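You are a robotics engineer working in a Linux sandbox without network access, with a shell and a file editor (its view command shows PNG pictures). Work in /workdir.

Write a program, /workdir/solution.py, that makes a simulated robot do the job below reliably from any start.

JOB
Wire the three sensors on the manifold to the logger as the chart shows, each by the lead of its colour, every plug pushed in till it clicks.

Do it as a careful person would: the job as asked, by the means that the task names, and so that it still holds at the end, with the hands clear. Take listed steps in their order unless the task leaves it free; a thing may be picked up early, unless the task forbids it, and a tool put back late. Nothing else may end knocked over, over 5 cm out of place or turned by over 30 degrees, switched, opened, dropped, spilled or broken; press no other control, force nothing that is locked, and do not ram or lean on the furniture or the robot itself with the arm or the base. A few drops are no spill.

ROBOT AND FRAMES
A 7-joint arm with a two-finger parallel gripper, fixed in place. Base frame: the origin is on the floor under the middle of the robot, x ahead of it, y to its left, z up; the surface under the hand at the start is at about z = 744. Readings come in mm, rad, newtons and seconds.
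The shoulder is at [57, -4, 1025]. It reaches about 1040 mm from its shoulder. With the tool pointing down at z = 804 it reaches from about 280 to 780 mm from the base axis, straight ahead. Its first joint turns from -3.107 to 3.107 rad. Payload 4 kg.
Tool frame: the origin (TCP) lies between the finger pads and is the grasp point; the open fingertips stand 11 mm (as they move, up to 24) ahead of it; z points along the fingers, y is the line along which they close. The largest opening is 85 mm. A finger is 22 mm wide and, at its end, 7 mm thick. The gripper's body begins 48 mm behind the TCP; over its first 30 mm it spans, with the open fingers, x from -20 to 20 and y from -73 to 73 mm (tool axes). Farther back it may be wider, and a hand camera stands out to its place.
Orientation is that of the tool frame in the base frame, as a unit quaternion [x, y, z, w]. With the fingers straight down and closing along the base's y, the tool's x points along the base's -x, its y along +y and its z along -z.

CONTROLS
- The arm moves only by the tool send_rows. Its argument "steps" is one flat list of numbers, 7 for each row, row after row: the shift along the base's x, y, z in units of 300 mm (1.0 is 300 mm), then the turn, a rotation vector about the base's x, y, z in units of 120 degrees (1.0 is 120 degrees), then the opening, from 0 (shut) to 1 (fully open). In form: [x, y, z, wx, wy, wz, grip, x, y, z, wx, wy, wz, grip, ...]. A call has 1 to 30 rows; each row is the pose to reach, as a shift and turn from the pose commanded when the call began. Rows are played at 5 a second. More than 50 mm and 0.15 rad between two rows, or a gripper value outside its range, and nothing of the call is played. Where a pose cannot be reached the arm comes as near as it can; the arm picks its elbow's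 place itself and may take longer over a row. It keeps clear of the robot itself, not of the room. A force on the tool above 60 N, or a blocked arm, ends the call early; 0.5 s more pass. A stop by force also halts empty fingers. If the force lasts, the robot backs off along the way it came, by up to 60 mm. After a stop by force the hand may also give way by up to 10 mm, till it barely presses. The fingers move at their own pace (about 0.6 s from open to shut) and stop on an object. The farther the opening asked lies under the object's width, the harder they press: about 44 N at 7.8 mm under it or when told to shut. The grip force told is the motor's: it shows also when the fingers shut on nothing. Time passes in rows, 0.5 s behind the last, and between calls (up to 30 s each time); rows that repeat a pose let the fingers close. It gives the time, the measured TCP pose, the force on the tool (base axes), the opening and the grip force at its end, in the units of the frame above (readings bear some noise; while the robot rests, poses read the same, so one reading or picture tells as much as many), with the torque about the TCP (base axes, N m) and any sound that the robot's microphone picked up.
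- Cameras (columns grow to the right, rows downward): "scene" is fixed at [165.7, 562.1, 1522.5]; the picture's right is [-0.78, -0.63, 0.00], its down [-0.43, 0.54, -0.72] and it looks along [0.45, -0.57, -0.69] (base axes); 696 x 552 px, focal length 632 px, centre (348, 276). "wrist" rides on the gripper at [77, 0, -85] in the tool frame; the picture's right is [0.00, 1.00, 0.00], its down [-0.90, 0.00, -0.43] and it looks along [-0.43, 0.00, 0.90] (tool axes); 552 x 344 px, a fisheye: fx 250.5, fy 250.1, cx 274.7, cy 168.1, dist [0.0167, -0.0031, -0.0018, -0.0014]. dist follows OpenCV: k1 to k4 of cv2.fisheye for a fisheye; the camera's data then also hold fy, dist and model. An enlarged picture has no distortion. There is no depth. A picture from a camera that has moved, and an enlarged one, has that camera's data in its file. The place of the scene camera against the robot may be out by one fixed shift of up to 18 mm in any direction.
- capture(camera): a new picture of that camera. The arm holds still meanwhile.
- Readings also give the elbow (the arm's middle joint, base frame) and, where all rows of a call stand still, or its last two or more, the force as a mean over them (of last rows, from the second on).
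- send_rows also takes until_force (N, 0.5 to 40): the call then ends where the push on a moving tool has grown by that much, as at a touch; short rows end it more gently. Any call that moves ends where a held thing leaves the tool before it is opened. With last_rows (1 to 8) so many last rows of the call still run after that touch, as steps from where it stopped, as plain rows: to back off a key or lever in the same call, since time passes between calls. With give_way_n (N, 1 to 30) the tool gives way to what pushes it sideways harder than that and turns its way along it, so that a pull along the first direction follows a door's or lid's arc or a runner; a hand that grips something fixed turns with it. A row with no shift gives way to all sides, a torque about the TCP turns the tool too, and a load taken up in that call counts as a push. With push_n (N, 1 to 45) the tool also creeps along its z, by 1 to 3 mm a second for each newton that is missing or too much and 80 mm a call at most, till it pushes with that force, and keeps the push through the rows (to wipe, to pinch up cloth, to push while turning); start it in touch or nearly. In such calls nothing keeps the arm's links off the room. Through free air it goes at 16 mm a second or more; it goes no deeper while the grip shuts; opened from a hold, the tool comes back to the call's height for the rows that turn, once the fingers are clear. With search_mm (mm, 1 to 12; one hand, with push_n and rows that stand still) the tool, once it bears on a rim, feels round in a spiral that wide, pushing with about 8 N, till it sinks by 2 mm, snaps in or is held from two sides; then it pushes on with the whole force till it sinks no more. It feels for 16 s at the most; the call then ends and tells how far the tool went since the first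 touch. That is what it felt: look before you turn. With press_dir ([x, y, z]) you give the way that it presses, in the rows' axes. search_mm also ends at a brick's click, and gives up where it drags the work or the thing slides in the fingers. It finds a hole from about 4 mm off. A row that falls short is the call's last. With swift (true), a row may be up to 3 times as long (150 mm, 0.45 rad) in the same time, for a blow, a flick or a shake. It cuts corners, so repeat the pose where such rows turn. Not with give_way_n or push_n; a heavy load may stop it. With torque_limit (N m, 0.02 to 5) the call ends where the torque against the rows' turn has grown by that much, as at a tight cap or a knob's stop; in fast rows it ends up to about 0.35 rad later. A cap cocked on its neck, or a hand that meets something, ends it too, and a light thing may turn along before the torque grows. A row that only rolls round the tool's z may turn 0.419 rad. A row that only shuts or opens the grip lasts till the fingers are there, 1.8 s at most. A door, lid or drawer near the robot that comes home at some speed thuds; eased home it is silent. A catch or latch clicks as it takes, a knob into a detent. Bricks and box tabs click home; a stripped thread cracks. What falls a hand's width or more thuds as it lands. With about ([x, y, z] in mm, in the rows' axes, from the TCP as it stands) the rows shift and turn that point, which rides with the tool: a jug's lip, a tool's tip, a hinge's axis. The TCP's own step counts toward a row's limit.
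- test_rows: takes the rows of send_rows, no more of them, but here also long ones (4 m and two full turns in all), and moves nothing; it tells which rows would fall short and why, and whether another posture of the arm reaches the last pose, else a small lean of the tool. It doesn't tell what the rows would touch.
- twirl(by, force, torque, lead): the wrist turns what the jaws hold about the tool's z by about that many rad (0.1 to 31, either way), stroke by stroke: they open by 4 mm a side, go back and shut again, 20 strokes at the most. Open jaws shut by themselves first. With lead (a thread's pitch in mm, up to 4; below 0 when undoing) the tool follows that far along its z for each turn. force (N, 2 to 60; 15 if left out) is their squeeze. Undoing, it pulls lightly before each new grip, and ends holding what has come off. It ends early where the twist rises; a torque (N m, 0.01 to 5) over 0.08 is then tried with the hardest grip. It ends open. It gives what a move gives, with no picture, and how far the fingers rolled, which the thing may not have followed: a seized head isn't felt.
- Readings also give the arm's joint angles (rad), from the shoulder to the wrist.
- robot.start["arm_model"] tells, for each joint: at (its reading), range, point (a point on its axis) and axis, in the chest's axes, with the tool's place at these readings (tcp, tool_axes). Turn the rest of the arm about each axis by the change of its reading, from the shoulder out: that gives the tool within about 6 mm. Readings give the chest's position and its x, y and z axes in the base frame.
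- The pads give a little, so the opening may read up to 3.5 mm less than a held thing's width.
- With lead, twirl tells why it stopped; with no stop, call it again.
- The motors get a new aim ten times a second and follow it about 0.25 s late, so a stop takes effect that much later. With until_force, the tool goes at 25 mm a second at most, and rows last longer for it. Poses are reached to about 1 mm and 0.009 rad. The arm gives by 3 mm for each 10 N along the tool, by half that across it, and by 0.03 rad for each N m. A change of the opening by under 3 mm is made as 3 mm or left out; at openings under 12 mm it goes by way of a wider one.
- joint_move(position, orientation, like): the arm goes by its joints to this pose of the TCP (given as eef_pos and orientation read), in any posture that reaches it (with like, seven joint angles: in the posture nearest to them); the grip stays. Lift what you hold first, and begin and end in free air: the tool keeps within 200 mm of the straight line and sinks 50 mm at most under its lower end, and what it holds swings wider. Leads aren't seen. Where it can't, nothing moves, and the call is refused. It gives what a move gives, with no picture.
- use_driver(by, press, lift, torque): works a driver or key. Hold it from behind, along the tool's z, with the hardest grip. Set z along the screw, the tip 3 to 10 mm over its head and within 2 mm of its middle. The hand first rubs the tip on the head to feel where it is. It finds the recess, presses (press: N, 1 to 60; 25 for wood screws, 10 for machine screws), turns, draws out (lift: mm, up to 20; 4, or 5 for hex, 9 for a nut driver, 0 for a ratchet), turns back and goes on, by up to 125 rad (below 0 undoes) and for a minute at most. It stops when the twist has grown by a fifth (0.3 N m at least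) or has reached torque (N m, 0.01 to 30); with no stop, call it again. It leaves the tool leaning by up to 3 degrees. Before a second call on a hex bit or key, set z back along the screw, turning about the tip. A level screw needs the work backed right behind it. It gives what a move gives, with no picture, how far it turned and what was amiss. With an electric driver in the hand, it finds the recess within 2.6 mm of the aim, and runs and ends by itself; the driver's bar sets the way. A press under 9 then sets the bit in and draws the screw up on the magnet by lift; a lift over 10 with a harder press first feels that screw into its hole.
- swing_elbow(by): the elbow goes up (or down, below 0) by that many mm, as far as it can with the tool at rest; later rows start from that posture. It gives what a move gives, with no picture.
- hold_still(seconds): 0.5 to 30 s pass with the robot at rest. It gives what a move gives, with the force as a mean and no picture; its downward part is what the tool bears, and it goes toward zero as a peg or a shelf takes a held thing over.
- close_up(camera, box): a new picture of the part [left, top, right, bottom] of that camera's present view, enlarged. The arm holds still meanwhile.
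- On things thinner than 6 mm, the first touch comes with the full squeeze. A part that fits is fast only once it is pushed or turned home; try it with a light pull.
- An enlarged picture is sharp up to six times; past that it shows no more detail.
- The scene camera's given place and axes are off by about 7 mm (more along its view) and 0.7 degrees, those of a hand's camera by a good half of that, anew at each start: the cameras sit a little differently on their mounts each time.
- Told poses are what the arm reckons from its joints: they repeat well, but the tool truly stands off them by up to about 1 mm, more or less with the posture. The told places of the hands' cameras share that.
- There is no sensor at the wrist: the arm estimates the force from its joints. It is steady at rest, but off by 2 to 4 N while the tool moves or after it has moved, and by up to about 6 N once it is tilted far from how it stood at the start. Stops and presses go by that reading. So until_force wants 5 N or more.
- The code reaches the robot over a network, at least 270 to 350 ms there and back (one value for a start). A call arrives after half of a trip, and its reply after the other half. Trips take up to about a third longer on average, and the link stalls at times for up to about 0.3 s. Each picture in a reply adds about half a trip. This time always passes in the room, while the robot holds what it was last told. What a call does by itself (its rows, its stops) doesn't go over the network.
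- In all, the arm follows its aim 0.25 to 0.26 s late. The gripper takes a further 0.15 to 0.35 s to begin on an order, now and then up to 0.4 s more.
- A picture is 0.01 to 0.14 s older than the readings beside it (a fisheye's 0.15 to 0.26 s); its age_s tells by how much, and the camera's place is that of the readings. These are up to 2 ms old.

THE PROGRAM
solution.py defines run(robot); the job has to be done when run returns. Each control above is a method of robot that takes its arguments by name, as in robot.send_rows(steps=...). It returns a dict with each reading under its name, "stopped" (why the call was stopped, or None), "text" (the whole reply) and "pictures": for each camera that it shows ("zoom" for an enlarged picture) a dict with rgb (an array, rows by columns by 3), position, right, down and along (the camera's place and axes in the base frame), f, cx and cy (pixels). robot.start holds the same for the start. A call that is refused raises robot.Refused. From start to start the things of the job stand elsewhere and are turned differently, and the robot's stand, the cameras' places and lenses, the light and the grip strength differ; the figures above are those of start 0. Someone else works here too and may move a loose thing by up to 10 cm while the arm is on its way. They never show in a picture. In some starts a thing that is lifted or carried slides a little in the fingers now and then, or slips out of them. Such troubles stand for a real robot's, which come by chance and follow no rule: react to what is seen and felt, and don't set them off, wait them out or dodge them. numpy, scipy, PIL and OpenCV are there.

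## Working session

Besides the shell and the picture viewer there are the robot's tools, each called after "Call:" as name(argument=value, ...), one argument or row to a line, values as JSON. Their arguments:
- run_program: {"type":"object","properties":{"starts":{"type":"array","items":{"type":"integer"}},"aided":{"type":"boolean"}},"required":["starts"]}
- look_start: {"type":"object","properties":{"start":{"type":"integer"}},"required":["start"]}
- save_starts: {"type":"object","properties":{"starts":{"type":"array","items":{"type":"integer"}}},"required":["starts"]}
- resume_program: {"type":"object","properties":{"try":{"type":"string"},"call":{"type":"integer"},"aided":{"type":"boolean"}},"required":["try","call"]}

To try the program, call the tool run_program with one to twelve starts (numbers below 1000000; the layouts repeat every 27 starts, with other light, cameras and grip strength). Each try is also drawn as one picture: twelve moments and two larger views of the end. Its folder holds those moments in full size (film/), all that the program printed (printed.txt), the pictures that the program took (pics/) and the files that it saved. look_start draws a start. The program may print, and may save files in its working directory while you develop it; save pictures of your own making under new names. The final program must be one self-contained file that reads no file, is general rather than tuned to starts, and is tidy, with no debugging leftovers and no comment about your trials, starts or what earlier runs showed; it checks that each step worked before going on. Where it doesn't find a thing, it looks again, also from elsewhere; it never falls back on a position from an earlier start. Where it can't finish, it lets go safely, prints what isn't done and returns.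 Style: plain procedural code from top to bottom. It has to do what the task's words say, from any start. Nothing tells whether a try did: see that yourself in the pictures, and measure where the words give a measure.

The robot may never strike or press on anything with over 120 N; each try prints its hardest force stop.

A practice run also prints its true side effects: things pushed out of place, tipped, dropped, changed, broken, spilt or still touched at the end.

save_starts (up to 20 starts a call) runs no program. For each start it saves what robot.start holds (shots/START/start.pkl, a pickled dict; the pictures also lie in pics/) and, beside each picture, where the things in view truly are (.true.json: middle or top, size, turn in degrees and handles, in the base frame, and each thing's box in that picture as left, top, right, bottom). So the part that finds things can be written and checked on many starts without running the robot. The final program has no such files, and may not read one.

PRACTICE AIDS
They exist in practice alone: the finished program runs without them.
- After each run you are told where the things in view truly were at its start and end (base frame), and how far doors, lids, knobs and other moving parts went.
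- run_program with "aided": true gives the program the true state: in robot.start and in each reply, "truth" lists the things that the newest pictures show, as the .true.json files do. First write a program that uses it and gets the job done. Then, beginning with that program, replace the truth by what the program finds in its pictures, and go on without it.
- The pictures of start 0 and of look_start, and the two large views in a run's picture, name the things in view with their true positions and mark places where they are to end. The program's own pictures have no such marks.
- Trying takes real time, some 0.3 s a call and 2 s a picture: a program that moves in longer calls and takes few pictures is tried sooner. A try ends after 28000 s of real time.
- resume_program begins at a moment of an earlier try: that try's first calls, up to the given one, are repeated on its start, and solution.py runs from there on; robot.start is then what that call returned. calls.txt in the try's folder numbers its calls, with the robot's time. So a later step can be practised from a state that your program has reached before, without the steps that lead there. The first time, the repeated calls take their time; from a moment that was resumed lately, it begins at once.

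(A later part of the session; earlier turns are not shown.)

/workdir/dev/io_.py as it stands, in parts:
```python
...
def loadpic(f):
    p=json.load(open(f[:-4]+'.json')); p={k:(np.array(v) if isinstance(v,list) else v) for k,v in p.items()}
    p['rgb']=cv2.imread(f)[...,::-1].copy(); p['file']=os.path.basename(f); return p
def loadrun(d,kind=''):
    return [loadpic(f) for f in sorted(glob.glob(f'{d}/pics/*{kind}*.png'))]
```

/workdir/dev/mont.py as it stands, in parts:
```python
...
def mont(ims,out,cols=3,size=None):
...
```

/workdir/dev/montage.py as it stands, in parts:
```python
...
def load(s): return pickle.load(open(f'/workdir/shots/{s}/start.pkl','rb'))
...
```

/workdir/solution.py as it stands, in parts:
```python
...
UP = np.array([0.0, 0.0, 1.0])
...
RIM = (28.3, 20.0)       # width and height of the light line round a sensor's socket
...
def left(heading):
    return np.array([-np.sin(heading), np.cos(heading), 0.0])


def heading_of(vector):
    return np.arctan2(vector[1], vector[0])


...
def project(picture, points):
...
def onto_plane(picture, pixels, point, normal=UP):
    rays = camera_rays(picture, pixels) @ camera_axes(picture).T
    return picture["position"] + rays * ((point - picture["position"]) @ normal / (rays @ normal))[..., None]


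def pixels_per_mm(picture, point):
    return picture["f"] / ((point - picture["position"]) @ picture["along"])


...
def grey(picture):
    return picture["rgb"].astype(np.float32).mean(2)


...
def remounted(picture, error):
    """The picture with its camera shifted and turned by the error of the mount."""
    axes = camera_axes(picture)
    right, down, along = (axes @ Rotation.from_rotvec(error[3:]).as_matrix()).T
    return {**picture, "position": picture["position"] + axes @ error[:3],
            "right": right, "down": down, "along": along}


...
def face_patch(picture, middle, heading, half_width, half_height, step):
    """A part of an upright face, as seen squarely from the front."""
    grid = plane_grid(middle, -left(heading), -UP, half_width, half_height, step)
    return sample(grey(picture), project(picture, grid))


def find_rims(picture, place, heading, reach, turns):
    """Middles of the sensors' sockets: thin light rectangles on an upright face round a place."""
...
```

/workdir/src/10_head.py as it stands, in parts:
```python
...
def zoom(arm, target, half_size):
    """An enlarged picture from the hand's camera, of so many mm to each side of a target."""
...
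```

```bash
cd /workdir && cat src/50_take.py src/60_insert.py src/70_run.py src/99_log.py
```

```text
# ---------------------------------------------------------------- taking a plug

def box(middle, heading, half_sizes):
    return {"middle": middle, "axes": Rotation.from_euler("z", heading).as_matrix(), "half": np.array(half_sizes)}


def fixtures(sockets):
    """Boxes round the logger, and round the manifold and its hoses."""
    boxes = []
    for kind, steps in (("round", [(-2, 50)]), ("flat", [(-2, 17), (40, 105)])):
        first, middle, last = (socket for socket in sockets if socket["kind"] == kind)
        heading, width = middle["heading"], 0.85 * np.linalg.norm(first["at"] - last["at"])
        boxes += [box(middle["at"] + ahead(heading) * (behind + 200), heading, (200, width, top))
                  for behind, top in steps]
    return boxes


def obstacles(sockets):
    """Boxes round the fixtures and round the plugs that are in."""
    return fixtures(sockets) + [box(socket["at"] - ahead(socket["heading"]) * 22, socket["heading"], (22, 15, 12))
                                for socket in sockets if socket["filled"]]


def gap_to(points, boxes):
    return min((np.abs((points - b["middle"]) @ b["axes"]) - b["half"]).max(1).min() for b in boxes)


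def hand_points(opening):
    """Points on the outside of the fingers, their links and the camera, in the tool frame."""
    profile = ((11, opening / 2 + 7, FINGERTIP), (11, opening / 2 + 9, 5), (12, opening / 2 + 12, -14),
               (18, opening / 2 + 28, -30), (20, 62, -50), (20, 68, -78))
    return np.array([(x * front, y * side, z) for x, y, z in profile for front in (-1, 1) for side in (-1, 0, 1)]
                    + [(x, y, -70) for x in (70, 105) for y in (-28, 0, 28)])


def clutter_round(plug):
    """Spots a millimetre apart that leads and other plugs cover round a plug, apart from its own cord."""
    picture, heading = plug["picture"], plug_heading(plug)
    cord = [(-58.0, 8.0, 8.0, 8.0), (-25.0, 3.5, 3.5, 3.5)]
    own = silhouette(picture, {**plug, "size": plug["size"] * 1.08}, PLUGS[plug["kind"]]["parts"] + [cord])
    others = np.any(list(colour_masks(picture).values()), 0) & (cv2.dilate(own, np.ones((3, 3), np.uint8)) == 0)
    grid = plane_grid(plug["at"] - UP * 5, ahead(heading), left(heading), 65, 50, 1.0)
    return grid[sample(others.astype(np.float32), project(picture, grid)) > 0.5]


def plan_grip(plug, sockets, by_tail=False):
    """The grip that best keeps the hand off leads and fixtures, and in reach. Its cost is 0 at best.
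    A hand that is turned against the plug turns the plug as it shuts."""
    shape, size, spots, boxes = PLUGS[plug["kind"]], plug["size"], clutter_round(plug), obstacles(sockets)
    heading, bench_heading = plug_heading(plug), sockets[0]["heading"]
    width, holds = shape["width"] * size, shape["hold"] * size + np.array([0, -3, 2])
    if by_tail:
        width, holds = 10.0, np.array([-25, -32, -40]) * size
        heading += np.pi * (np.cos(heading - bench_heading) < 0)
    grips = []
    for turn, hold, play, lean in product((0, 0.2, -0.2, 0.4, -0.4, 0.6, -0.6), holds, (14, 8), shape["leans"]):
        opening = width / np.cos(turn) + 24 * abs(np.tan(turn)) + play
        point = plug["at"] + plug["rot"].apply([hold, 0, 0])
        along, across = (np.abs((spots - point) @ way(heading + turn)) for way in (ahead, left))
        covered = np.count_nonzero((along < 13) & (across < opening / 2 + 8))
        over_bench = 5.0 if covered > 15 else 1.5
        sunk = (shape["height"] * size / 2 - over_bench - 11 * np.sin(lean)) / np.cos(lean)
        rot = tool_rotation(heading + turn, lean)
        pos = point - rot.apply([0, 0, FINGERTIP - sunk])
        gap = gap_to(pos + rot.apply(hand_points(opening)), boxes)
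        cost = (covered / 20 + 15 * abs(turn) + 0.3 * abs(hold - holds[0]) + 0.1 * (14 - play)
                + 4 * abs(lean - shape["leans"][0]) + 1.5 * max(0.0, shape["sunk"] - sunk)
                + 2 * max(0.0, 5 - gap) + 30 * (gap < 0) + out_of_reach(pos, rot)
                + 30 * (np.cos(heading + turn - bench_heading) < 0))
        grips.append({"pos": pos, "rot": rot, "heading": heading + turn, "opening": opening, "cost": cost})
        dbg(end=grips[-1].update(covered=covered, turn=turn, lean=lean, hold=hold, gap=gap) or '')
    return min(grips, key=lambda grip: grip["cost"])


def in_tool(arm, plug):
    back = arm["rot"].inv()
    return {**plug, "at": back.apply(plug["at"] - arm["pos"]), "rot": back * plug["rot"]}


def in_base(arm, held):
    return {**held, "at": arm["pos"] + arm["rot"].apply(held["at"]), "rot": arm["rot"] * held["rot"]}


def measure_plug(arm, plug, sockets):
    """Look at a plug from above and then from over the grip. None if it isn't where it was."""
    aim_camera(arm, plug["at"], heading_of(unit(plug["at"] * [1, 1, 0]) + ahead(sockets[0]["heading"])),
               0.08, 290, tilt=0.02)
    above = zoom(arm, plug["at"], 65)
    plug = fit_plug([above], {**plug, "picture": above}, (6, 6, 1.5, 0.02, 0.04, 0.3, 0.03))
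    dbg("  above [0]", round(plug["fit"], 2))
    if plug["fit"] < 0.45:
        return None
    grip = plan_grip(plug, sockets)
    move(arm, grip["pos"] + UP * 90, grip["rot"])
    plug = fit_plug([above, zoom(arm, plug["at"], 40)], plug, (3, 3, 3, 0.04, 0.08, 0.1, 0.03))
    dbg("  both", plug["at"].round(1), plug["rot"].as_euler("ZYX", degrees=True).round(1), round(plug["size"], 3), round(plug["fit"], 2))
    return plug if plug["fit"] > 0.45 else None


def close_in(arm, grip):
    """Lower the open hand into a grip and shut it there. False if it met something on the way."""
    dbg("  grip", {k: round(float(v), 2) for k, v in grip.items() if k not in ("pos", "rot")})
    arm["grip"] = grip["opening"] / FULL_OPENING
    move(arm, grip["pos"] + UP * 40, grip["rot"], step=20)
    if move(arm, grip["pos"], grip["rot"], step=5, until_force=7)["stopped"]:
        move(arm, arm["pos"] + UP * 0.7)
    dbg("  down", (arm["pos"] - grip["pos"]).round(1))
    if np.linalg.norm(arm["pos"] - grip["pos"]) > 4.5:
        return False
    set_opening(arm, 0)
    return True


def let_go(arm):
    """Open the fingers a little, and raise the hand clear."""
    if arm["grip"] == 0:
        set_opening(arm, arm["opening"] + 14)
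    move(arm, arm["pos"] + UP * 35, step=15)
    move(arm, arm["pos"] + UP * 95)


def holds(arm, plug):
    """Whether the fingers stand as far apart as the plug is wide."""
    return -4.0 < arm["opening"] - PLUGS[plug["kind"]]["width"] * plug["size"] < 2.0


def take_plug(arm, plug, grip):
    """Grip a measured plug. Returns its pose in the tool frame, or None if it isn't well held."""
    if not close_in(arm, grip):
        return None
    dbg("  shut", arm["opening"], round(PLUGS[plug["kind"]]["width"] * plug["size"], 1))
    if not holds(arm, plug):
        return None
    held = in_tool(arm, {**plug, "rot": Rotation.from_euler("z", grip["heading"])})
    guess = in_base(arm, {**held, "at": held["at"] * [1, 0, 1]})
    # One picture doesn't tell size from distance. The fingers gauge a flat plug; a round one
    # sinks into the pads, so it is taken to lie as high as it was measured.
    leeway = (4, 0.7, 0.3, 0.02, 0.03, 0.03, 0.02)
    if plug["kind"] == "flat":
        guess["size"], leeway = 1.01 * arm["opening"] / PLUGS["flat"]["width"], (4, 0.7, 1.0, 0.02, 0.05, 0.03, 0.004)
    seen = fit_plug([zoom(arm, guess["at"], 32)], guess, leeway)
    dbg("  held", guess["rot"].inv().apply(seen["at"] - guess["at"]).round(1), np.degrees((guess["rot"].inv() * seen["rot"]).as_rotvec()).round(1), round(seen["size"], 3), round(seen["fit"], 2))
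    return in_tool(arm, seen) if seen["fit"] > 0.4 else None


# ---------------------------------------------------------------- carrying and plugging in

def carry(arm, held, at, heading, **options):
    """Bring the held plug to a place, level and pointing along a heading. False if it was stopped."""
    rot = Rotation.from_euler("z", heading) * held["rot"].inv()
    return not move(arm, at - rot.apply(held["at"]), rot, **options)["stopped"]


def carry_over(arm, held, place, heading, sockets):
    """Lift the held plug over the leads and bring it above a place, clear of the fixtures.
    False if it slipped out or its cord caught on something."""
    plug, forward = in_base(arm, held), ahead(heading)
    limit = min(socket["at"] @ forward for socket in sockets) - 62
    start, end = (np.array([x, y, sockets[0]["at"][2] + 22]) for x, y, _ in (plug["at"], place))
    stops = [(start, plug_heading(plug))]
    stops += [(point - forward * max(0.0, point @ forward - limit), heading) for point in (start, end)]
    return all(carry(arm, held, *stop, step=20, until_force=15) and holds(arm, held) for stop in stops)


def lower_to_bench(arm, held, sockets):
    lying = sockets[0]["at"][2] - SOCKET_HEIGHT + PLUGS[held["kind"]]["height"] / 2
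    move(arm, arm["pos"] + UP * (lying + 1.5 - in_base(arm, held)["at"][2]), step=5, until_force=7)


def before(socket, plug, gap):
    """Where a plug's middle is when its tip stands a gap before a socket."""
    return socket["at"] - ahead(socket["heading"]) * (PLUGS[plug["kind"]]["tip"] * plug["size"] + gap)


def tip_offset(arm, held, socket):
    """Where the held plug's tip is against a socket's mouth: inward, to the left and up."""
    tip = on_plug(in_base(arm, held), [PLUGS[held["kind"]]["tip"], 0, 0])
    return Rotation.from_euler("z", -socket["heading"]).apply(tip - socket["at"])


def sight_held(arm, held):
    """See how the plug sits in the fingers now. None if it can't be plugged in like that."""
    guess = in_base(arm, held)
    seen = fit_plug([zoom(arm, guess["at"], 32)], guess, (4, 0.5, 3, 0.01, 0.2, 0.02, 0.002))
    dbg("  sight", guess["rot"].inv().apply(seen["at"] - guess["at"]).round(1), np.degrees((guess["rot"].inv() * seen["rot"]).as_rotvec()).round(1), round(seen["fit"], 2))
    held = in_tool(arm, seen)
    axis = held["rot"].apply([1, 0, 0])
    room = PLUGS[held["kind"]]["shoulder"] * held["size"] - ([-11, 0, FINGERTIP] - held["at"]) @ axis
    dbg("  room", round(room, 1), round(axis[2], 2))
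    return held if seen["fit"] > 0.4 and room > 2.0 and 0.0 < axis[2] < 0.62 else None


def push_home(arm, held, socket):
    """Feel the plug into its socket and push, harder each time, till it snaps. Between the pushes
    the hand gives way sideways and turns back straight, so that the plug doesn't jam."""
    forward, straight = ahead(socket["heading"]), arm["rot"]
    arm["snapped"] = False
    reply = press(arm, forward, 12)
    dbg("  12", tip_offset(arm, held, socket).round(1), reply["force"], arm["snapped"])
    if not arm["snapped"] and tip_offset(arm, held, socket)[0] < 4.5:
        reply = press(arm, forward, 14, search_mm=5)
        dbg("  search", tip_offset(arm, held, socket).round(1))
    entry = tip_offset(arm, held, socket)
    for force in (20, 27, 33, 39, 45, 45):
        offset = tip_offset(arm, held, socket)
        if arm["snapped"] or offset[0] < 3 or np.linalg.norm((offset - entry)[1:]) > 4 or not holds(arm, held):
            break
        aside = reply["force"] - forward * (reply["force"] @ forward)
        reply = press(arm, forward, force, 0.25 * aside, np.clip((straight * arm["rot"].inv()).as_rotvec(), -0.03, 0.03))
        dbg(" ", force, tip_offset(arm, held, socket).round(1), reply["force"], arm["snapped"])
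    reply = press(arm, forward, 1)
    dbg("  relaxed", tip_offset(arm, held, socket).round(1), reply["force"], np.round(arm["joints"][4:], 1))
    return arm["snapped"]


def plug_in(arm, held, socket):
    """Line the held plug up with the socket ahead of it and push it home. True if it snapped."""
    heading = socket["heading"]
    carry(arm, held, before(socket, held, 30), heading, step=15)
    share_wrist_load(arm)
    for _ in range(3):
        held = sight_held(arm, held) if holds(arm, held) else None
        if held is None:
            return False
        carry(arm, held, before(socket, held, 7), heading, step=10)
        carry(arm, held, before(socket, held, 4), heading)
        dbg("  near", tip_offset(arm, held, socket).round(1))
        carry(arm, held, before(socket, held, -4), heading, step=1.5, until_force=6)
        dbg("  touch", tip_offset(arm, held, socket).round(1))
        if holds(arm, held) and push_home(arm, held, socket):
            return True
        move(arm, arm["pos"] - ahead(heading) * 35, step=8)
    return False


def plug_in_socket(picture, name, socket):
    """The plug, if a picture shows it in its socket, with how far it stands out of home."""
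    home = socket["at"] - ahead(socket["heading"]) * PLUGS[name[1]]["shoulder"] * socket["size"]
    guess = {"colour": name[0], "kind": name[1], "size": socket["size"], "at": home,
             "rot": Rotation.from_euler("z", socket["heading"]), "picture": picture}
    plug = fit_plug([picture], guess, (5, 1.0, 0.5, 0.02, 0.04, 0.04, 0.01))
    dbg("  check", name, guess["rot"].inv().apply(plug["at"] - home).round(1), round(plug["fit"], 2))
    return {**plug, "out": (home - plug["at"]) @ ahead(socket["heading"])} if plug["fit"] > 0.5 else None


def look_at_socket(arm, name, socket):
    aim_camera(arm, socket["at"], socket["heading"], 0.25, 270, tilt=0.1)
    return plug_in_socket(zoom(arm, socket["at"] - ahead(socket["heading"]) * 18, 42), name, socket)


def push_again(arm, plug, socket, sockets):
    """Grip a plug that sits loose in its socket and push it home. True if it snapped."""
    shape = PLUGS[plug["kind"]]
    rot = tool_rotation(socket["heading"], shape["leans"][0])
    pos = on_plug(plug, [shape["hold"] - 2, 0, 0]) - rot.apply([0, 0, FINGERTIP - 6])
    move(arm, pos + UP * 90, rot)
    held = take_plug(arm, plug, {"pos": pos, "rot": rot, "heading": socket["heading"],
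                                 "opening": shape["width"] * plug["size"] + 14})
    snapped = held is not None and push_home(arm, held, socket)
    if held is not None and not snapped:
        move(arm, arm["pos"] - ahead(socket["heading"]) * 35, step=8)
        snapped = plug_in(arm, held, socket)
    if not snapped and held is not None and holds(arm, held):
        lower_to_bench(arm, held, sockets)
    let_go(arm)
    return snapped


def connect(arm, plug, socket, sockets, spot, only_move):
    """Take a plug from the bench and plug it in; else lay it on a free spot. True if it snapped."""
    plug = measure_plug(arm, plug, sockets)
    if plug is None:
        return False
    held, snapped = take_plug(arm, plug, plan_grip(plug, sockets)), False
    if held is not None:
        free = only_move or carry_over(arm, held, before(socket, held, 30), socket["heading"], sockets)
        snapped = free and not only_move and plug_in(arm, held, socket)
        if free and not snapped and holds(arm, held):
            carry_over(arm, held, spot, socket["heading"], sockets)
        if not snapped and holds(arm, held):
            lower_to_bench(arm, held, sockets)
    let_go(arm)
    return snapped


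def drag_clear(arm, plug, spot, sockets):
    """Take a plug that can't be gripped by its tail, and draw it toward a free spot."""
    grip, heading = plan_grip(plug, sockets, by_tail=True), sockets[0]["heading"]
    move(arm, grip["pos"] + UP * 130, grip["rot"])
    if close_in(arm, grip):
        back = -ahead(heading) * max(0.0, 85 - before_faces(plug["at"], sockets))
        onward = (spot - plug["at"] - back) * [1, 1, 0]
        turn = np.clip(heading_of(ahead(heading - plug_heading(plug))), -1.3, 1.3)
        dbg("  drag", arm["opening"], back.round(), onward.round(), round(turn, 2))
        move(arm, arm["pos"] + back + UP * 4, step=10, until_force=10)
        move(arm, arm["pos"] + onward * min(1.0, 45 / np.linalg.norm(onward)),
             Rotation.from_euler("z", turn) * arm["rot"], step=10, until_force=10)
    let_go(arm)


# ---------------------------------------------------------------- the job

def find_rig(arm):
    """Find the leads, and from them the two rows of sockets behind them."""
    middle = middle_of_leads(arm["robot"].start["pictures"]["scene"])
    if middle is None:
        middle = ahead(heading_of(arm["pos"])) * 540 + UP * BENCH_GUESS
    free_the_wrist(arm, heading_of(middle))
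    plugs = find_plugs(arm, middle, heading_of(middle), list(product(COLOURS, PLUGS)))
    if {kind for _, kind in plugs} != set(PLUGS):
        return None
    groups = {kind: np.mean([p["at"] for p in plugs.values() if p["kind"] == kind], 0) for kind in PLUGS}
    across = np.cross(groups["flat"] - groups["round"], UP)
    heading = heading_of(across * np.sign(across @ middle))
    rough = {}
    for kind in ("round", "flat"):
        place = groups[kind] * [1, 1, 0] + ahead(heading) * 120 + UP * (BENCH_GUESS + SOCKET_HEIGHT)
        rough[kind] = search_row(arm, kind, place, heading)
        if rough[kind] is None:
            return None
        heading = row_heading(rough[kind])
    return measure_sockets(arm, rough)


def in_the_way(plug, socket):
    """From 0 to 1, how badly a lying plug would be covered by the plug and cord in a socket."""
    inward, aside, _ = Rotation.from_euler("z", -socket["heading"]).apply(plug["at"] - socket["at"])
    return np.interp(abs(aside), (30, 55), (1, 0)) * np.interp(-inward, (60, 85, 150), (1, 0.25, 0))


def choose_plug(plugs, wiring, sockets, failures):
    """The plug to take next, and whether another one lies right under its socket."""
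    costs, covers = {}, {}
    for name, plug in plugs.items():
        covers[name] = max((in_the_way(plugs[other], wiring[name]) for other in plugs if other != name), default=0)
        hinders = max((in_the_way(plug, wiring[other]) for other in plugs if other != name), default=0)
        costs[name] = (min(plan_grip(plug, sockets)["cost"], HARD_GRIP) + 30 * covers[name] - 8 * hinders
                       + before_faces(plug["at"], sockets) / 60 + 6 * failures[name])
    name = min(costs, key=costs.get)
    dbg({"-".join(n): round(float(c), 1) for n, c in costs.items()})
    return name, covers[name] > 0.6


def free_spot(socket, others):
    """A place on the bench in front of a socket, clear of other plugs."""
    spots = [socket["at"] - ahead(socket["heading"]) * out + left(socket["heading"]) * aside
             for aside in (0, 30, -30) for out in (105, 85, 130)]
    return max(spots, key=lambda spot: min([65, *(np.linalg.norm((spot - p["at"])[:2]) for p in others)]))


def wire_up(arm, wiring, sockets):
    """Plug in the loose plugs one by one, looking at the bench anew for each."""
    heading = sockets[0]["heading"]
    middle = np.mean([socket["at"] for socket in sockets], 0) - ahead(heading) * 125 - UP * SOCKET_HEIGHT
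    failures = dict.fromkeys(wiring, 0)
    while names := [name for name, socket in wiring.items() if not socket["filled"] and failures[name] < 8]:
        plugs = find_plugs(arm, middle, heading, names, sockets)
        if not plugs:
            return
        name, covers = choose_plug(plugs, wiring, sockets, failures)
        plug, socket = plugs.pop(name), wiring[name]
        dbg(name, plug["at"].round(), covers, failures[name])
        spot = free_spot(socket, plugs.values())
        socket["size"] = plug["size"]
        if plan_grip(plug, sockets)["cost"] > HARD_GRIP or failures[name] % 3 == 2:
            drag_clear(arm, plug, spot, sockets)
        else:
            socket["filled"] = connect(arm, plug, socket, sockets, spot, covers and failures[name] == 0)
            if not socket["filled"] and (loose := look_at_socket(arm, name, socket)):
                socket["filled"] = push_again(arm, loose, socket, sockets)
        failures[name] += 1


def check_wiring(arm, wiring, sockets):
    """See that each plug still sits home in its socket, and push home what has come loose."""
    for name, socket in sorted(wiring.items(), key=lambda item: heading_of(item[1]["at"])):
        plug = look_at_socket(arm, name, socket)
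        if plug is None:
            socket["filled"] = False
        elif plug["out"] > 3.5 or not socket["filled"]:
            socket["filled"] = push_again(arm, plug, socket, sockets)


def do_job(arm):
    """Returns what isn't done."""
    sockets = find_rig(arm)
    if sockets is None:
        return ["the leads and sockets were not found, so nothing is wired"]
    dbg(*(f"{s['kind']} {s['at'].round(1)} {np.degrees(s['heading']):.1f} {len(s['views'])}" for s in sockets), sep="\n")
    dbg(end=save_cal(arm, sockets))
    wiring = find_wiring(arm, sockets, sockets[0]["heading"])
    if wiring is None:
        return ["the chart and the labels could not be read, so nothing is wired"]
    for _ in range(3):
        wire_up(arm, wiring, sockets)
        check_wiring(arm, wiring, sockets)
        if all(socket["filled"] for socket in sockets):
            break
    return [f"the {colour} lead's {kind} plug is not in" for (colour, kind), socket in wiring.items()
            if not socket["filled"]]


def run(robot):
    arm = new_arm(robot)
    try:
        undone = do_job(arm)
    except robot.Refused as refusal:
        undone = [f"the wiring was broken off, as a call was refused: {refusal}"]
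    let_go(arm)
    print("Not done: " + "; ".join(undone) if undone else "Done: all six plugs snapped in and sit as the chart shows.")


_run = run
def run(robot):
    log = open("log.txt", "w")
    class Logged:
        Refused = robot.Refused
        start = robot.start
        def __getattr__(self, name):
            def call(**kw):
                o = getattr(robot, name)(**kw)
                if "eef_pos" in o:
                    extra = [l for l in o["text"].split("\n") if not l.startswith(("time_s", "eef_pos", "orient", "force:", "moment", "opening", "finger_force", "joint", "elbow", "chest", "mean f"))]
                    print(name, o["time_s"], {k: v for k, v in kw.items() if k in ("until_force", "push_n", "search_mm")}, o["eef_pos"], "F", o["force"], "op", o["opening"], "q", np.round(o["joint angles"], 1).tolist(), "sw %.2f" % (np.sin(o["joint angles"][1]) * np.sin(o["joint angles"][2])), "el %d" % o["elbow"][2], extra, file=log, flush=True)
                    for e in extra:
                        if not e.startswith(("heard: snap", "stops so far")) and "as much as was asked" not in e: print("  !!", o["time_s"], e[:110])
                return o
            return call
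    import sys, traceback
    out, sys.stdout = sys.stdout, open("out.txt", "w", buffering=1)
    try:
        _run(Logged())
    except Exception:
        print(traceback.format_exc()[-300:].replace("\n", " "))
    sys.stdout = out
    print(open("out.txt").read().strip().split("\n")[-1][-200:])


_fit = fit_plug
_fits = []
def fit_plug(pictures, guess, leeway, **kw):
    import sys, pickle
    out = _fit(pictures, guess, leeway, **kw)
    who = sys._getframe(1).f_code.co_name
    if who != "lying_plug":
        strip = lambda p: {k: v for k, v in p.items() if k not in ("picture", "rgb")}
        _fits.append({"who": who, "pictures": [strip(p) for p in pictures], "sums": [int(p["rgb"].sum()) for p in pictures], "guess": strip(guess), "out": strip(out), "leeway": leeway})
        pickle.dump(_fits, open("fits.pkl", "wb"))
    return out


dbg = print
def save_cal(arm, sockets):
    import pickle
    pickle.dump({'sockets':[{k:v for k,v in s.items() if k!='views'} for s in sockets],'mount':arm['mount_error']},open('cal.pkl','wb'))
    return ""
```

```bash
cd /workdir && cat dev/mont.py; cat dev/sumry.py; cat dev/fits.py; cat dev/io_.py; ls dev; ls runs/017_start22; cat mk.sh
```

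```text
import sys, cv2, numpy as np
def mont(ims,out,cols=3,size=None):
    if size: ims=[cv2.resize(i,None,fx=size/max(i.shape[:2]),fy=size/max(i.shape[:2]),interpolation=cv2.INTER_AREA if size<max(i.shape[:2]) else cv2.INTER_CUBIC) for i in ims]
    h=max(i.shape[0] for i in ims); w=max(i.shape[1] for i in ims)
    rows=(len(ims)+cols-1)//cols
    m=np.zeros((rows*h,cols*w,3),np.uint8)
    for k,i in enumerate(ims):
        if i.ndim==2: i=np.dstack([i]*3)
        m[k//cols*h:k//cols*h+i.shape[0],k%cols*w:k%cols*w+i.shape[1]]=i
    cv2.imwrite(out,m)
if __name__=='__main__':
    mont([cv2.imread(f) for f in sys.argv[3:]],sys.argv[1],int(sys.argv[2]))
import sys,re
for d in sys.argv[1:]:
    print('==',d)
    line=''
    for l in open(d+'/out.txt'):
        l=l.rstrip(); t=l.strip()
        if l.startswith("('"):
            if line: print(line)
            m=re.match(r"\('(\w+)', '(\w+)'\)",l); line=f"{m[1][0]}{m[2][0]}:"
        elif t.startswith('grip'):
            g=eval(t[5:]); 
            if g.get('cost',0)>1.5: line+=f" [c{g['cost']:.0f} cov{g['covered']:.0f} t{g['turn']} gap{g['gap']:.0f}]"
        elif t.startswith(('above','both','held','sight')):
            f=float(t.split()[-1]); v=[float(x) for x in re.search(r'\[([^]]*)\]',t)[1].split()]
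            if f<0.6 or (not t.startswith('both') and max(map(abs,v))>3): line+=f" <{re.sub(' +',' ',t)}>"
        elif t.startswith('down'):
            v=float(re.search(r'\[([^]]*)\]',t)[1].split()[2])
            if abs(v)>1.2: line+=f" down{v}"
        elif t.startswith('shut'):
            a,b=map(float,t.split()[1:3]); line+=f" w{a-b:+.1f}"
        elif t.startswith(('socket ','near','touch')): pass
        elif t.startswith('room'):
            if float(t.split()[1])<3: line+=' '+t
        elif t.startswith('drag'): line+=' '+re.sub(' +',' ',t)
        elif t.startswith('missing'): line+=' miss'+''.join(a[0]+b[0] for a,b in eval(t[8:]))
        elif t.startswith('check'):
            m=re.match(r"check \('(\w+)', '(\w+)'\) \[ *(\S+)",t); line+=f" ck{m[1][0]}{m[2][0]}{float(m[3]):+.1f}/{t.split()[-1][1:]}"
        elif re.match(r'(\d\d|search|relaxed) \[',t):
            v=re.search(r'\[([^]]*)\]',t)[1].split(); line+=f" {t.split()[0][:2]}>{float(v[0]):.0f}"+('*' if t.endswith('True') else '')
        elif t.startswith('!!'):
            if not re.search('stops so far|it sank|tool went', t): line+=' !'+re.sub(r'stopped in row \d+: ','',t[3:])[:32]
        elif l.startswith(('{','round [','flat [')): pass
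        else:
            if line: print(line); line=''
            print(t[-130:])
    if line: print(line)
import sys,pickle; sys.path.insert(0,'/workdir'); sys.path.insert(0,'/workdir/dev')
from solution import *
from io_ import *; from mont import mont
def load_fits(d):
    pics={int(p['rgb'].sum()):p for p in loadrun(d,'zoom')}
    F=pickle.load(open(d+'/fits.pkl','rb'))
    for f in F:
        f['pictures']=[{**p,'rgb':pics[s]['rgb'],'file':pics[s]['file']} for p,s in zip(f['pictures'],f['sums'])]
    return F
def draw(p,plug,im=None):
    im=p['rgb'][...,::-1].copy() if im is None else im
    pts,_=outline(p,plug)
    for u,v in project(p,on_plug(plug,pts)): cv2.circle(im,(int(round(u)),int(round(v))),1,(0,255,0),-1)
    return im
import json, glob, os, cv2, numpy as np
def loadpic(f):
    p=json.load(open(f[:-4]+'.json')); p={k:(np.array(v) if isinstance(v,list) else v) for k,v in p.items()}
    p['rgb']=cv2.imread(f)[...,::-1].copy(); p['file']=os.path.basename(f); return p
def loadrun(d,kind=''):
    return [loadpic(f) for f in sorted(glob.glob(f'{d}/pics/*{kind}*.png'))]
base.py
det.py
fits.py
io_.py
kin.py
m0.png
m1.png
m2.png
m3.png
m4.png
mont.py
montage.py
o.png
o1.png
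obs.py
stats.py
sumry.py
t1.py
t2.py
t3.py
t4.py
t5.py
t6.py
t7.py
t8.py
t9.py
tq.py
calls.txt
film
film.png
log.txt
out.txt
pics
printed.txt
solution.py
#!/bin/bash
cd /workdir/src; cat 10_head.py 20_sockets.py 30_chart.py 40_plugs.py 50_take.py 60_insert.py 70_run.py $@ > ../solution.py
```

```bash
cd /workdir && python dev/sumry.py runs/017_start*; cd runs/017_start22; python - <<'E'
import sys,glob,cv2
sys.path.insert(0,'/workdir/dev')
from mont import mont
fs=sorted(glob.glob('pics/*zoom.png'))
fs=[f for f in fs if int(f[5:8])>=19]
ims=[]
for f in fs:
    i=cv2.imread(f); i=cv2.resize(i,(220,220),interpolation=cv2.INTER_AREA); cv2.putText(i,f[5:8],(3,15),0,0.5,(0,255,0),1); ims.append(i)
mont(ims,'/workdir/dev/m0.png',cols=7)
print(len(fs))
E
```

```text
== runs/017_start16
sockets measured: 30 sights, worst miss 0.24 mm, camera off by [-2.1  0.4  1.5] mm
bf: w-1.0 12>7 20>8 27>8 33>13* re>13
rf: w-0.8 12>6 20>10 27>12* re>12
yf: w-0.8 12>3 se>7 20>7 27>8 33>12* re>12
br: w-0.5 12>6 20>8 27>8 33>8 39>15* re>15
rr: w-0.5 ckrr+4.1/.09
yr: w-0.5 12>8 20>9 27>13* re>13
rr: w-0.6 <sight [ 3.1 -0.3 -2.1] [ 0. -4.5 0.1] 0.66> 12>2 se>7 20>8 27>14* re>13 ckyr-0.5/.95 ckrr-0.9/.97 ckbr+0.2/.95 ckbf-0.1/.94 ckyf-0.8/.94 ckrf-0.9/.95 !464.2 out of reach, approached a
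Done: all six plugs snapped in and sit as the chart shows.
== runs/017_start18
sockets measured: 30 sights, worst miss 0.35 mm, camera off by [ 2.6  1.1 -4.7] mm
rr: w-1.0 12>3 se>8 20>8 27>12* re>12
rf: w-0.9 12>3 se>7 20>8 27>8 33>13* re>13
yr: [c6 cov69 t0.0 gap24] w-0.5 12>6 20>12* re>12
bf: [c2 cov42 t0.0 gap98] w-1.2 <held [-2.1 0. 1.5] [-0.4 1.5 -0.2] 1.039 0.55> <sight [ 0.6 -0.4 -1. ] [-0.9 -1.9 0.2] 0.44> 12>-2 se>5 20>7 27>10* re>10
br: w-0.6 12>7 20>11 27>13* re>13
yf: w-1.0 12>6 20>9 27>9 33>9 39>13* re>13 ckyr-0.5/.96 ckrr-0.3/.97 ckbr+0.5/.97 ckbf-0.4/.88 ckyf-0.2/.93 ckrf-0.3/.95
Done: all six plugs snapped in and sit as the chart shows.
== runs/017_start20
sockets measured: 30 sights, worst miss 0.58 mm, camera off by [ 4.  -0.2  0.8] mm
br: w-0.5 12>7 20>12* re>12
rr: w-1.1 12>6 20>8 27>13* re>13
rf: w-0.8 !202.6 out of reach, approached a !204.2 out of reach, approached a 12>8 20>13* re>13
bf: w-0.9 12>8 20>13* re>13
yf: w-0.8 12>5 20>9 27>14* re>14
yr: [c4 cov39 t0.0 gap11] w-0.7 12>-0 se>5 20>10* re>10 ckyr+0.3/.96 ckrr+0.2/.97 ckbr+0.4/.97 ckbf-0.3/.94 ckyf-0.3/.95 ckrf-0.6/.94 !398.8 out of reach, approached a
Done: all six plugs snapped in and sit as the chart shows.
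== runs/017_start22
Not done: the leads and sockets were not found, so nothing is wired
== runs/017_start6
sockets measured: 30 sights, worst miss 0.25 mm, camera off by [-3.2  0.9  3.3] mm
yf: w-1.3 12>1 se>6 20>6 27>11* re>11
yr: [c3 cov0 t-0.2 gap8] w-0.5 12>6 20>7 27>11* re>11
bf: w-0.8 12>7 20>13* re>13
br: w-0.6 12>1 se>6 20>6 27>10* re>11
rr: w-0.7 12>5 20>10* re>10
rf: w-0.8 12>5 20>10 27>14* re>14 ckyr-0.0/.92 ckrr+0.4/.94 ckbr+0.8/.97 ckbf-1.0/.94 ckyf-0.3/.94 ckrf+0.4/.94 !422.6 out of reach, approached a
Done: all six plugs snapped in and sit as the chart shows.
== runs/017_start8
sockets measured: 30 sights, worst miss 0.22 mm, camera off by [ 1.9 -0.6 -9.2] mm
yr: w-0.3 12>8 20>10 27>14* re>14
yf: w-0.9 12>7 20>12* re>13
bf: w-1.1 12>3 se>7 20>8 27>11 33>13* re>13
rr: w-0.3 12>5 20>10* re>10
rf: w-0.7 12>6 20>7 27>12* re>12
br: [c16 cov0 t-0.6 gap2] w-1.3 <held [-6.7 0.3 -0.1] [ 0. -0.3 -0. ] 1.046 0.69> 12>6 20>8 27>13* re>13 ckyr+0.2/.95 ckrr+0.4/.96 ckbr+0.3/.95 ckbf+0.3/.95 ckyf-0.3/.95 ckrf-0.8/.95 !386.2 out of reach, approached a
Done: all six plugs snapped in and sit as the chart shows.
34
```

View /workdir/dev/m0.png

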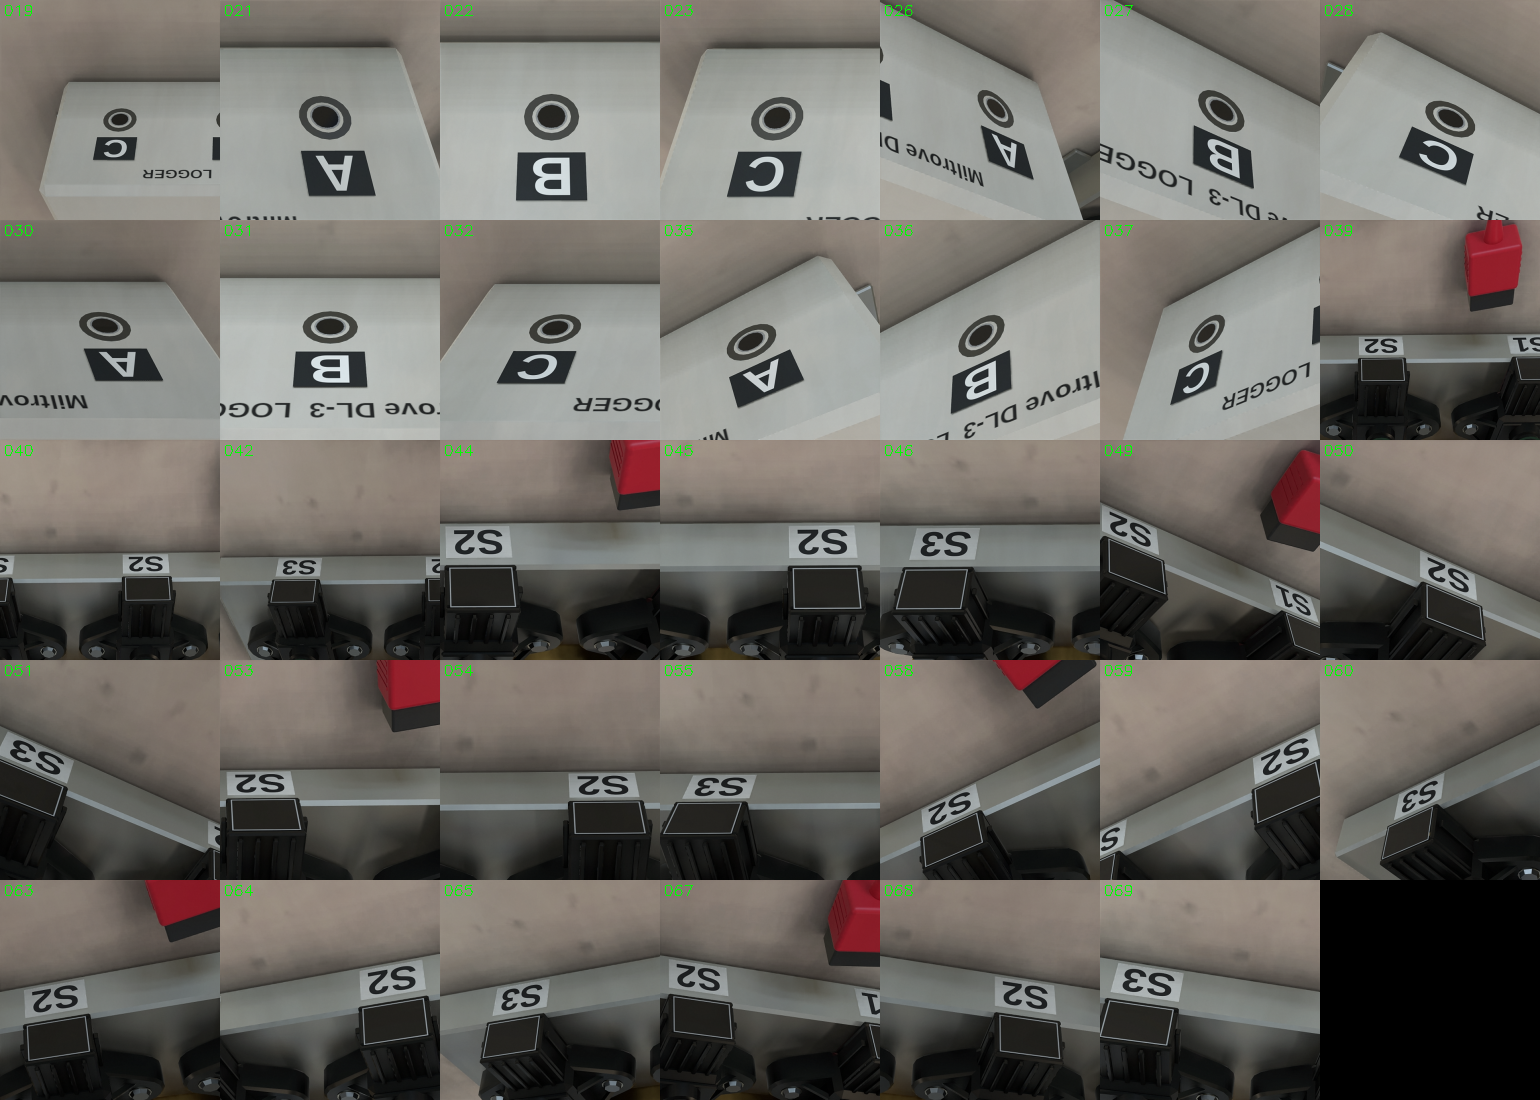

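```bash
cd /workdir/runs/017_start22; head -24 calls.txt | cut -c1-150; python - <<'E'
import sys,glob,cv2
sys.path.insert(0,'/workdir/dev')
from mont import mont
fs=sorted(glob.glob('pics/*zoom.png'))
fs=[f for f in fs if int(f[5:8])<19]
ims=[]
for f in fs:
    i=cv2.imread(f); i=cv2.resize(i,(440,440),interpolation=cv2.INTER_AREA); cv2.putText(i,f[5:8],(3,15),0,0.5,(0,255,0),1); ims.append(i)
mont(ims,'/workdir/dev/m0.png',cols=3)
print(len(fs))
E
```

```text
1 10.3 s joint_move
2 12.2 s swing_elbow
3 14.6 s send_rows
4 14.9 s close_up
5 15.5 s close_up
6 16.4 s close_up
7 18.8 s send_rows
8 19.1 s close_up
9 19.6 s close_up
10 23.0 s send_rows
11 23.3 s close_up
12 27.6 s send_rows
13 27.9 s close_up
14 28.4 s close_up
15 28.9 s close_up
16 30.9 s send_rows
17 31.2 s close_up
18 31.7 s close_up
19 32.1 s close_up
20 34.7 s send_rows
21 35.0 s close_up
22 35.5 s close_up
23 36.0 s close_up
24 38.2 s send_rows
8
```

View /workdir/dev/m0.png

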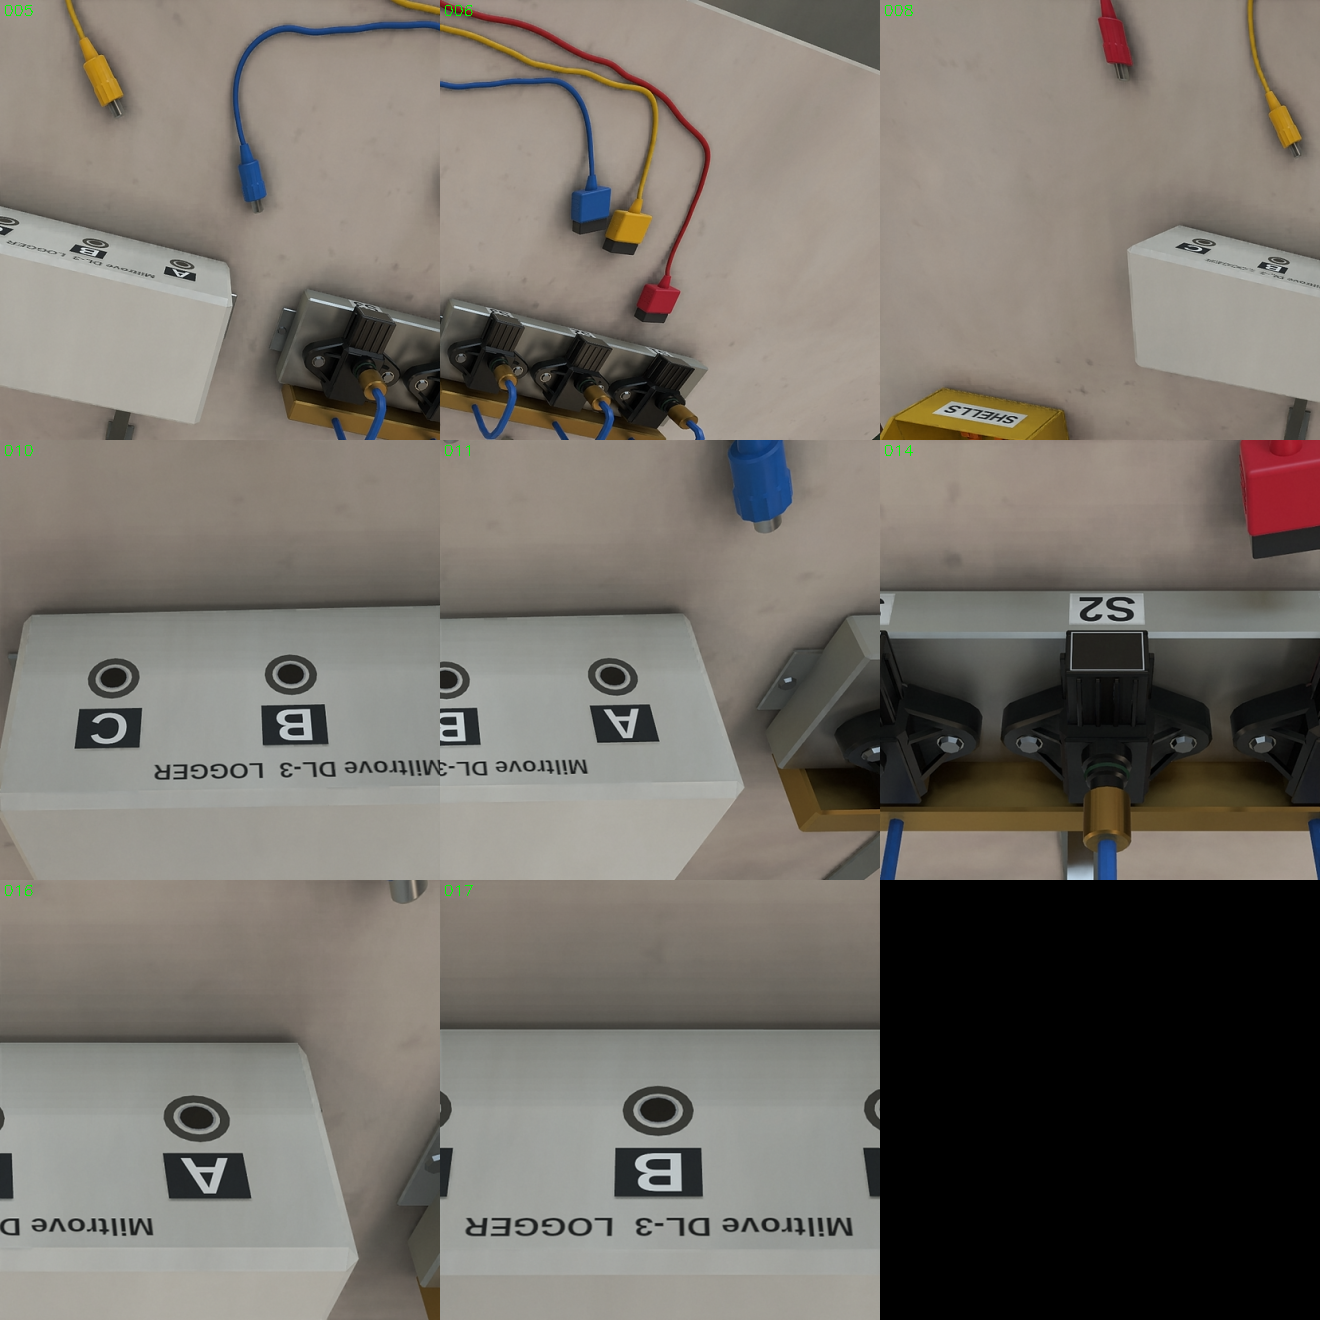

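```bash
cd /workdir; cat > dev/t10.py <<'E'
import sys; sys.path.insert(0,'/workdir'); sys.path.insert(0,'/workdir/dev')
from solution import *
from io_ import *
p=loadpic('runs/017_start22/pics/014_zoom.png')
h,w=p['rgb'].shape[:2]
place=onto_plane(p,(w/2,h/2),UP*785)
heading=heading_of(p['along'])
print(place,heading,p['rgb'].shape)
px=find_rims(p,place,heading,90,(-0.2,-0.1,0,0.1,0.2))
print(len(px))
for q in px[:12]: print(q.round(), onto_plane(p,q,place).round())
E
python dev/t10.py
```

```text
[619.21318276 373.2767428  785.        ] -0.05520041304468931 (552, 552, 3)
5
[285. 264.] [614. 376. 785.]
[ 93. 216.] [589. 318. 785.]
[127. 216.] [590. 328. 785.]
[161. 215.] [590. 339. 785.]
[423. 215.] [594. 420. 785.]
```

```bash
cd /workdir; nproc; ls -d runs/*/cal.pkl | wc -l; cat > dev/t10.py <<'E'
import sys,pickle; sys.path.insert(0,'/workdir'); sys.path.insert(0,'/workdir/dev')
from solution import *
from io_ import *
from multiprocessing import Pool
cv2.setNumThreads(1)
def rims(picture, place, heading, reach, turns):
    step, found = 0.25, []
    for turn in turns:
        patch = face_patch(picture, place, heading + turn, reach + 20, 0.7 * reach + 20, step)
        ground = cv2.morphologyEx(cv2.GaussianBlur(patch, (0, 0), 1), cv2.MORPH_OPEN, np.ones((11, 11), np.uint8))
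        lines = np.clip(np.log((patch + 10) / (ground + 10)), 0, 0.35)
        best = np.zeros_like(lines); ws=np.zeros(lines.shape,int); hs=ws.copy()
        for size in np.arange(0.82, 1.28, 0.02):
            w, h = (int(round(side * size / step / 2)) for side in RIM)
            frame = cv2.rectangle(np.zeros((2 * h + 11, 2 * w + 11), np.float32), (5, 5), (2 * w + 5, 2 * h + 5), 1)
            score = np.pad(cv2.matchTemplate(lines, cv2.GaussianBlur(frame, (0, 0), 1.5), cv2.TM_CCOEFF_NORMED), ((h + 5,), (w + 5,)))
            ws[score>best]=w; hs[score>best]=h
            best = np.maximum(best, score)
        for v, u in np.argwhere((best > 0.42) & (best == cv2.dilate(best, np.ones((81, 81), np.uint8)))):
            across, down = (u - (best.shape[1] - 1) / 2) * step, (v - (best.shape[0] - 1) / 2) * step
            w,h=ws[v,u],hs[v,u]
            win=lines[v-h-4:v+h+5,u-w-4:u+w+5]
            rows,cols=np.median(win,1),np.median(win,0)
            sides=min(rows[:9].max(),rows[-9:].max(),cols[:9].max(),cols[-9:].max())
            found.append((best[v, u], sides, np.median(patch[v-h+8:v+h-8,u-w+8:u+w-8])/np.percentile(grey(picture),80), project(picture, place - left(heading + turn) * across - UP * down)))
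    return found
def job(d):
    cal=pickle.load(open(d+'/cal.pkl','rb')); S=[s for s in cal['sockets'] if s['kind']=='flat']; out=[]
    for p in loadrun(d,'zoom')[:52]:
        p=remounted(p,cal['mount']); h,w=p['rgb'].shape[:2]
        place=onto_plane(p,(w/2,h/2),S[1]['at'])
        if np.linalg.norm(place-S[1]['at'])>200 or pixels_per_mm(p,place)<2.2 or p['along'][2]<-0.93: continue
        reach=90 if pixels_per_mm(p,place)<3.6 else 22
        T=project(p,np.array([s['at'] for s in S]))
        for sc,sides,dark,px in rims(p,place,S[0]['heading'],reach,(0,)):
            true=np.linalg.norm(T-px,axis=1).min()<3*pixels_per_mm(p,place)
            out.append((true,sc,sides,dark,d,p['file']))
    return out
if __name__=='__main__':
    ds=[os.path.dirname(f) for f in sorted(glob.glob('runs/*/cal.pkl'))]
    R=sum(Pool(4).map(job,ds),[])
    pickle.dump(R,open('dev/rims.pkl','wb'))
    for t in (True,False):
        A=np.array([r[1:4] for r in R if r[0]==t]); print(t,len(A)); print(np.percentile(A,[0,1,5,50,95,99,100],axis=0).round(2).T)
E
time python dev/t10.py
```

```text
2
18
True 272
[[0.45 0.58 0.7  0.87 0.91 0.92 0.93]
 [0.   0.   0.16 0.35 0.35 0.35 0.35]
 [0.   0.06 0.09 0.24 0.32 0.35 0.36]]
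False 180
[[0.42 0.42 0.42 0.46 1.   1.   1.  ]
 [0.   0.   0.   0.   0.04 0.06 0.07]
 [0.   0.   0.   0.78 1.04 1.09 1.12]]
real	0m18.300s
user	0m34.740s
sys	0m0.964s
```

```bash
cd /workdir; python - <<'E'
import pickle,numpy as np
R=pickle.load(open('dev/rims.pkl','rb'))
for r in R:
    if r[0] and r[2]<0.2: print(np.round(r[1:4],2),r[4],r[5])
print(sum(1 for r in R if not r[0] and r[1]>0.5))
print([ (np.round(r[1:4],2).tolist()) for r in R if not r[0] and r[1]>0.5][:20])
E
```

```text
[0.73 0.19 0.23] runs/013_start0 013_zoom.png
[0.71 0.17 0.19] runs/013_start0 014_zoom.png
[0.68 0.11 0.22] runs/013_start0 015_zoom.png
[0.74 0.14 0.23] runs/013_start0 043_zoom.png
[0.73 0.19 0.32] runs/013_start0 061_zoom.png
[0.63 0.07 0.28] runs/013_start0 086_zoom.png
[0.75 0.18 0.24] runs/014_start18 016_zoom.png
[0.6  0.19 0.07] runs/014_start18 052_zoom.png
[0.76 0.19 0.35] runs/014_start18 063_zoom.png
[0.67 0.07 0.29] runs/014_start18 089_zoom.png
[0.62 0.03 0.3 ] runs/014_start18 103_zoom.png
[0.7  0.03 0.28] runs/014_start18 118_zoom.png
[0.7  0.   0.24] runs/014_start20 014_zoom.png
[0.72 0.   0.2 ] runs/014_start20 015_zoom.png
[0.64 0.03 0.29] runs/014_start6 088_zoom.png
[0.55 0.   0.15] runs/014_start7 015_zoom.png
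[0.7  0.07 0.24] runs/014_start7 086_zoom.png
[0.68 0.03 0.28] runs/014_start7 118_zoom.png
[0.45 0.   0.  ] runs/017_start18 014_zoom.png
[0.62 0.19 0.07] runs/017_start18 052_zoom.png
[0.76 0.2  0.35] runs/017_start18 063_zoom.png
[0.53 0.   0.2 ] runs/017_start6 017_zoom.png
59
[[0.5299999713897705, 0.019999999552965164, 0.6200000047683716], [0.5099999904632568, 0.009999999776482582, 0.8399999737739563], [0.5, 0.009999999776482582, 0.7799999713897705], [0.5199999809265137, 0.019999999552965164, 0.6299999952316284], [0.5299999713897705, 0.0, 1.0700000524520874], [0.5, 0.0, 1.0499999523162842], [0.5199999809265137, 0.0, 0.9599999785423279], [0.550000011920929, 0.0, 0.8799999952316284], [0.8199999928474426, 0.0, 0.0], [0.8199999928474426, 0.0, 0.0], [0.8199999928474426, 0.0, 0.0], [0.8199999928474426, 0.0, 0.0], [0.8199999928474426, 0.0, 0.0], [0.8199999928474426, 0.0, 0.0], [0.8199999928474426, 0.0, 0.0], [1.0, 0.0, 0.0], [1.0, 0.0, 0.0], [0.6600000262260437, 0.0, 0.0], [1.0, 0.0, 0.0], [0.5299999713897705, 0.0, 0.6100000143051147]]
```

```bash
cd /workdir; python - <<'E'
import pickle,numpy as np
R=pickle.load(open('dev/rims.pkl','rb'))
for r in R:
    if not r[0] and 0<r[3]<0.58: print(np.round(r[1:4],2),r[4],r[5])
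E
```

```text
[0.42 0.01 0.47] runs/014_start1 014_zoom.png
[0.42 0.07 0.13] runs/014_start1 043_zoom.png
[0.43 0.06 0.14] runs/014_start1 057_zoom.png
[0.46 0.04 0.16] runs/014_start12 014_zoom.png
[0.42 0.07 0.19] runs/014_start12 047_zoom.png
[0.44 0.04 0.15] runs/014_start20 055_zoom.png
[0.46 0.03 0.15] runs/014_start3 015_zoom.png
[0.44 0.05 0.1 ] runs/014_start7 046_zoom.png
[0.44 0.05 0.12] runs/014_start7 055_zoom.png
[0.44 0.01 0.43] runs/017_start16 031_zoom.png
[0.42 0.04 0.16] runs/017_start20 042_zoom.png
[0.45 0.05 0.13] runs/017_start20 046_zoom.png
[0.43 0.05 0.14] runs/017_start20 056_zoom.png
[0.58 0.01 0.21] runs/017_start6 011_zoom.png
[0.49 0.   0.47] runs/017_start6 015_zoom.png
[0.45 0.   0.33] runs/017_start6 016_zoom.png
```

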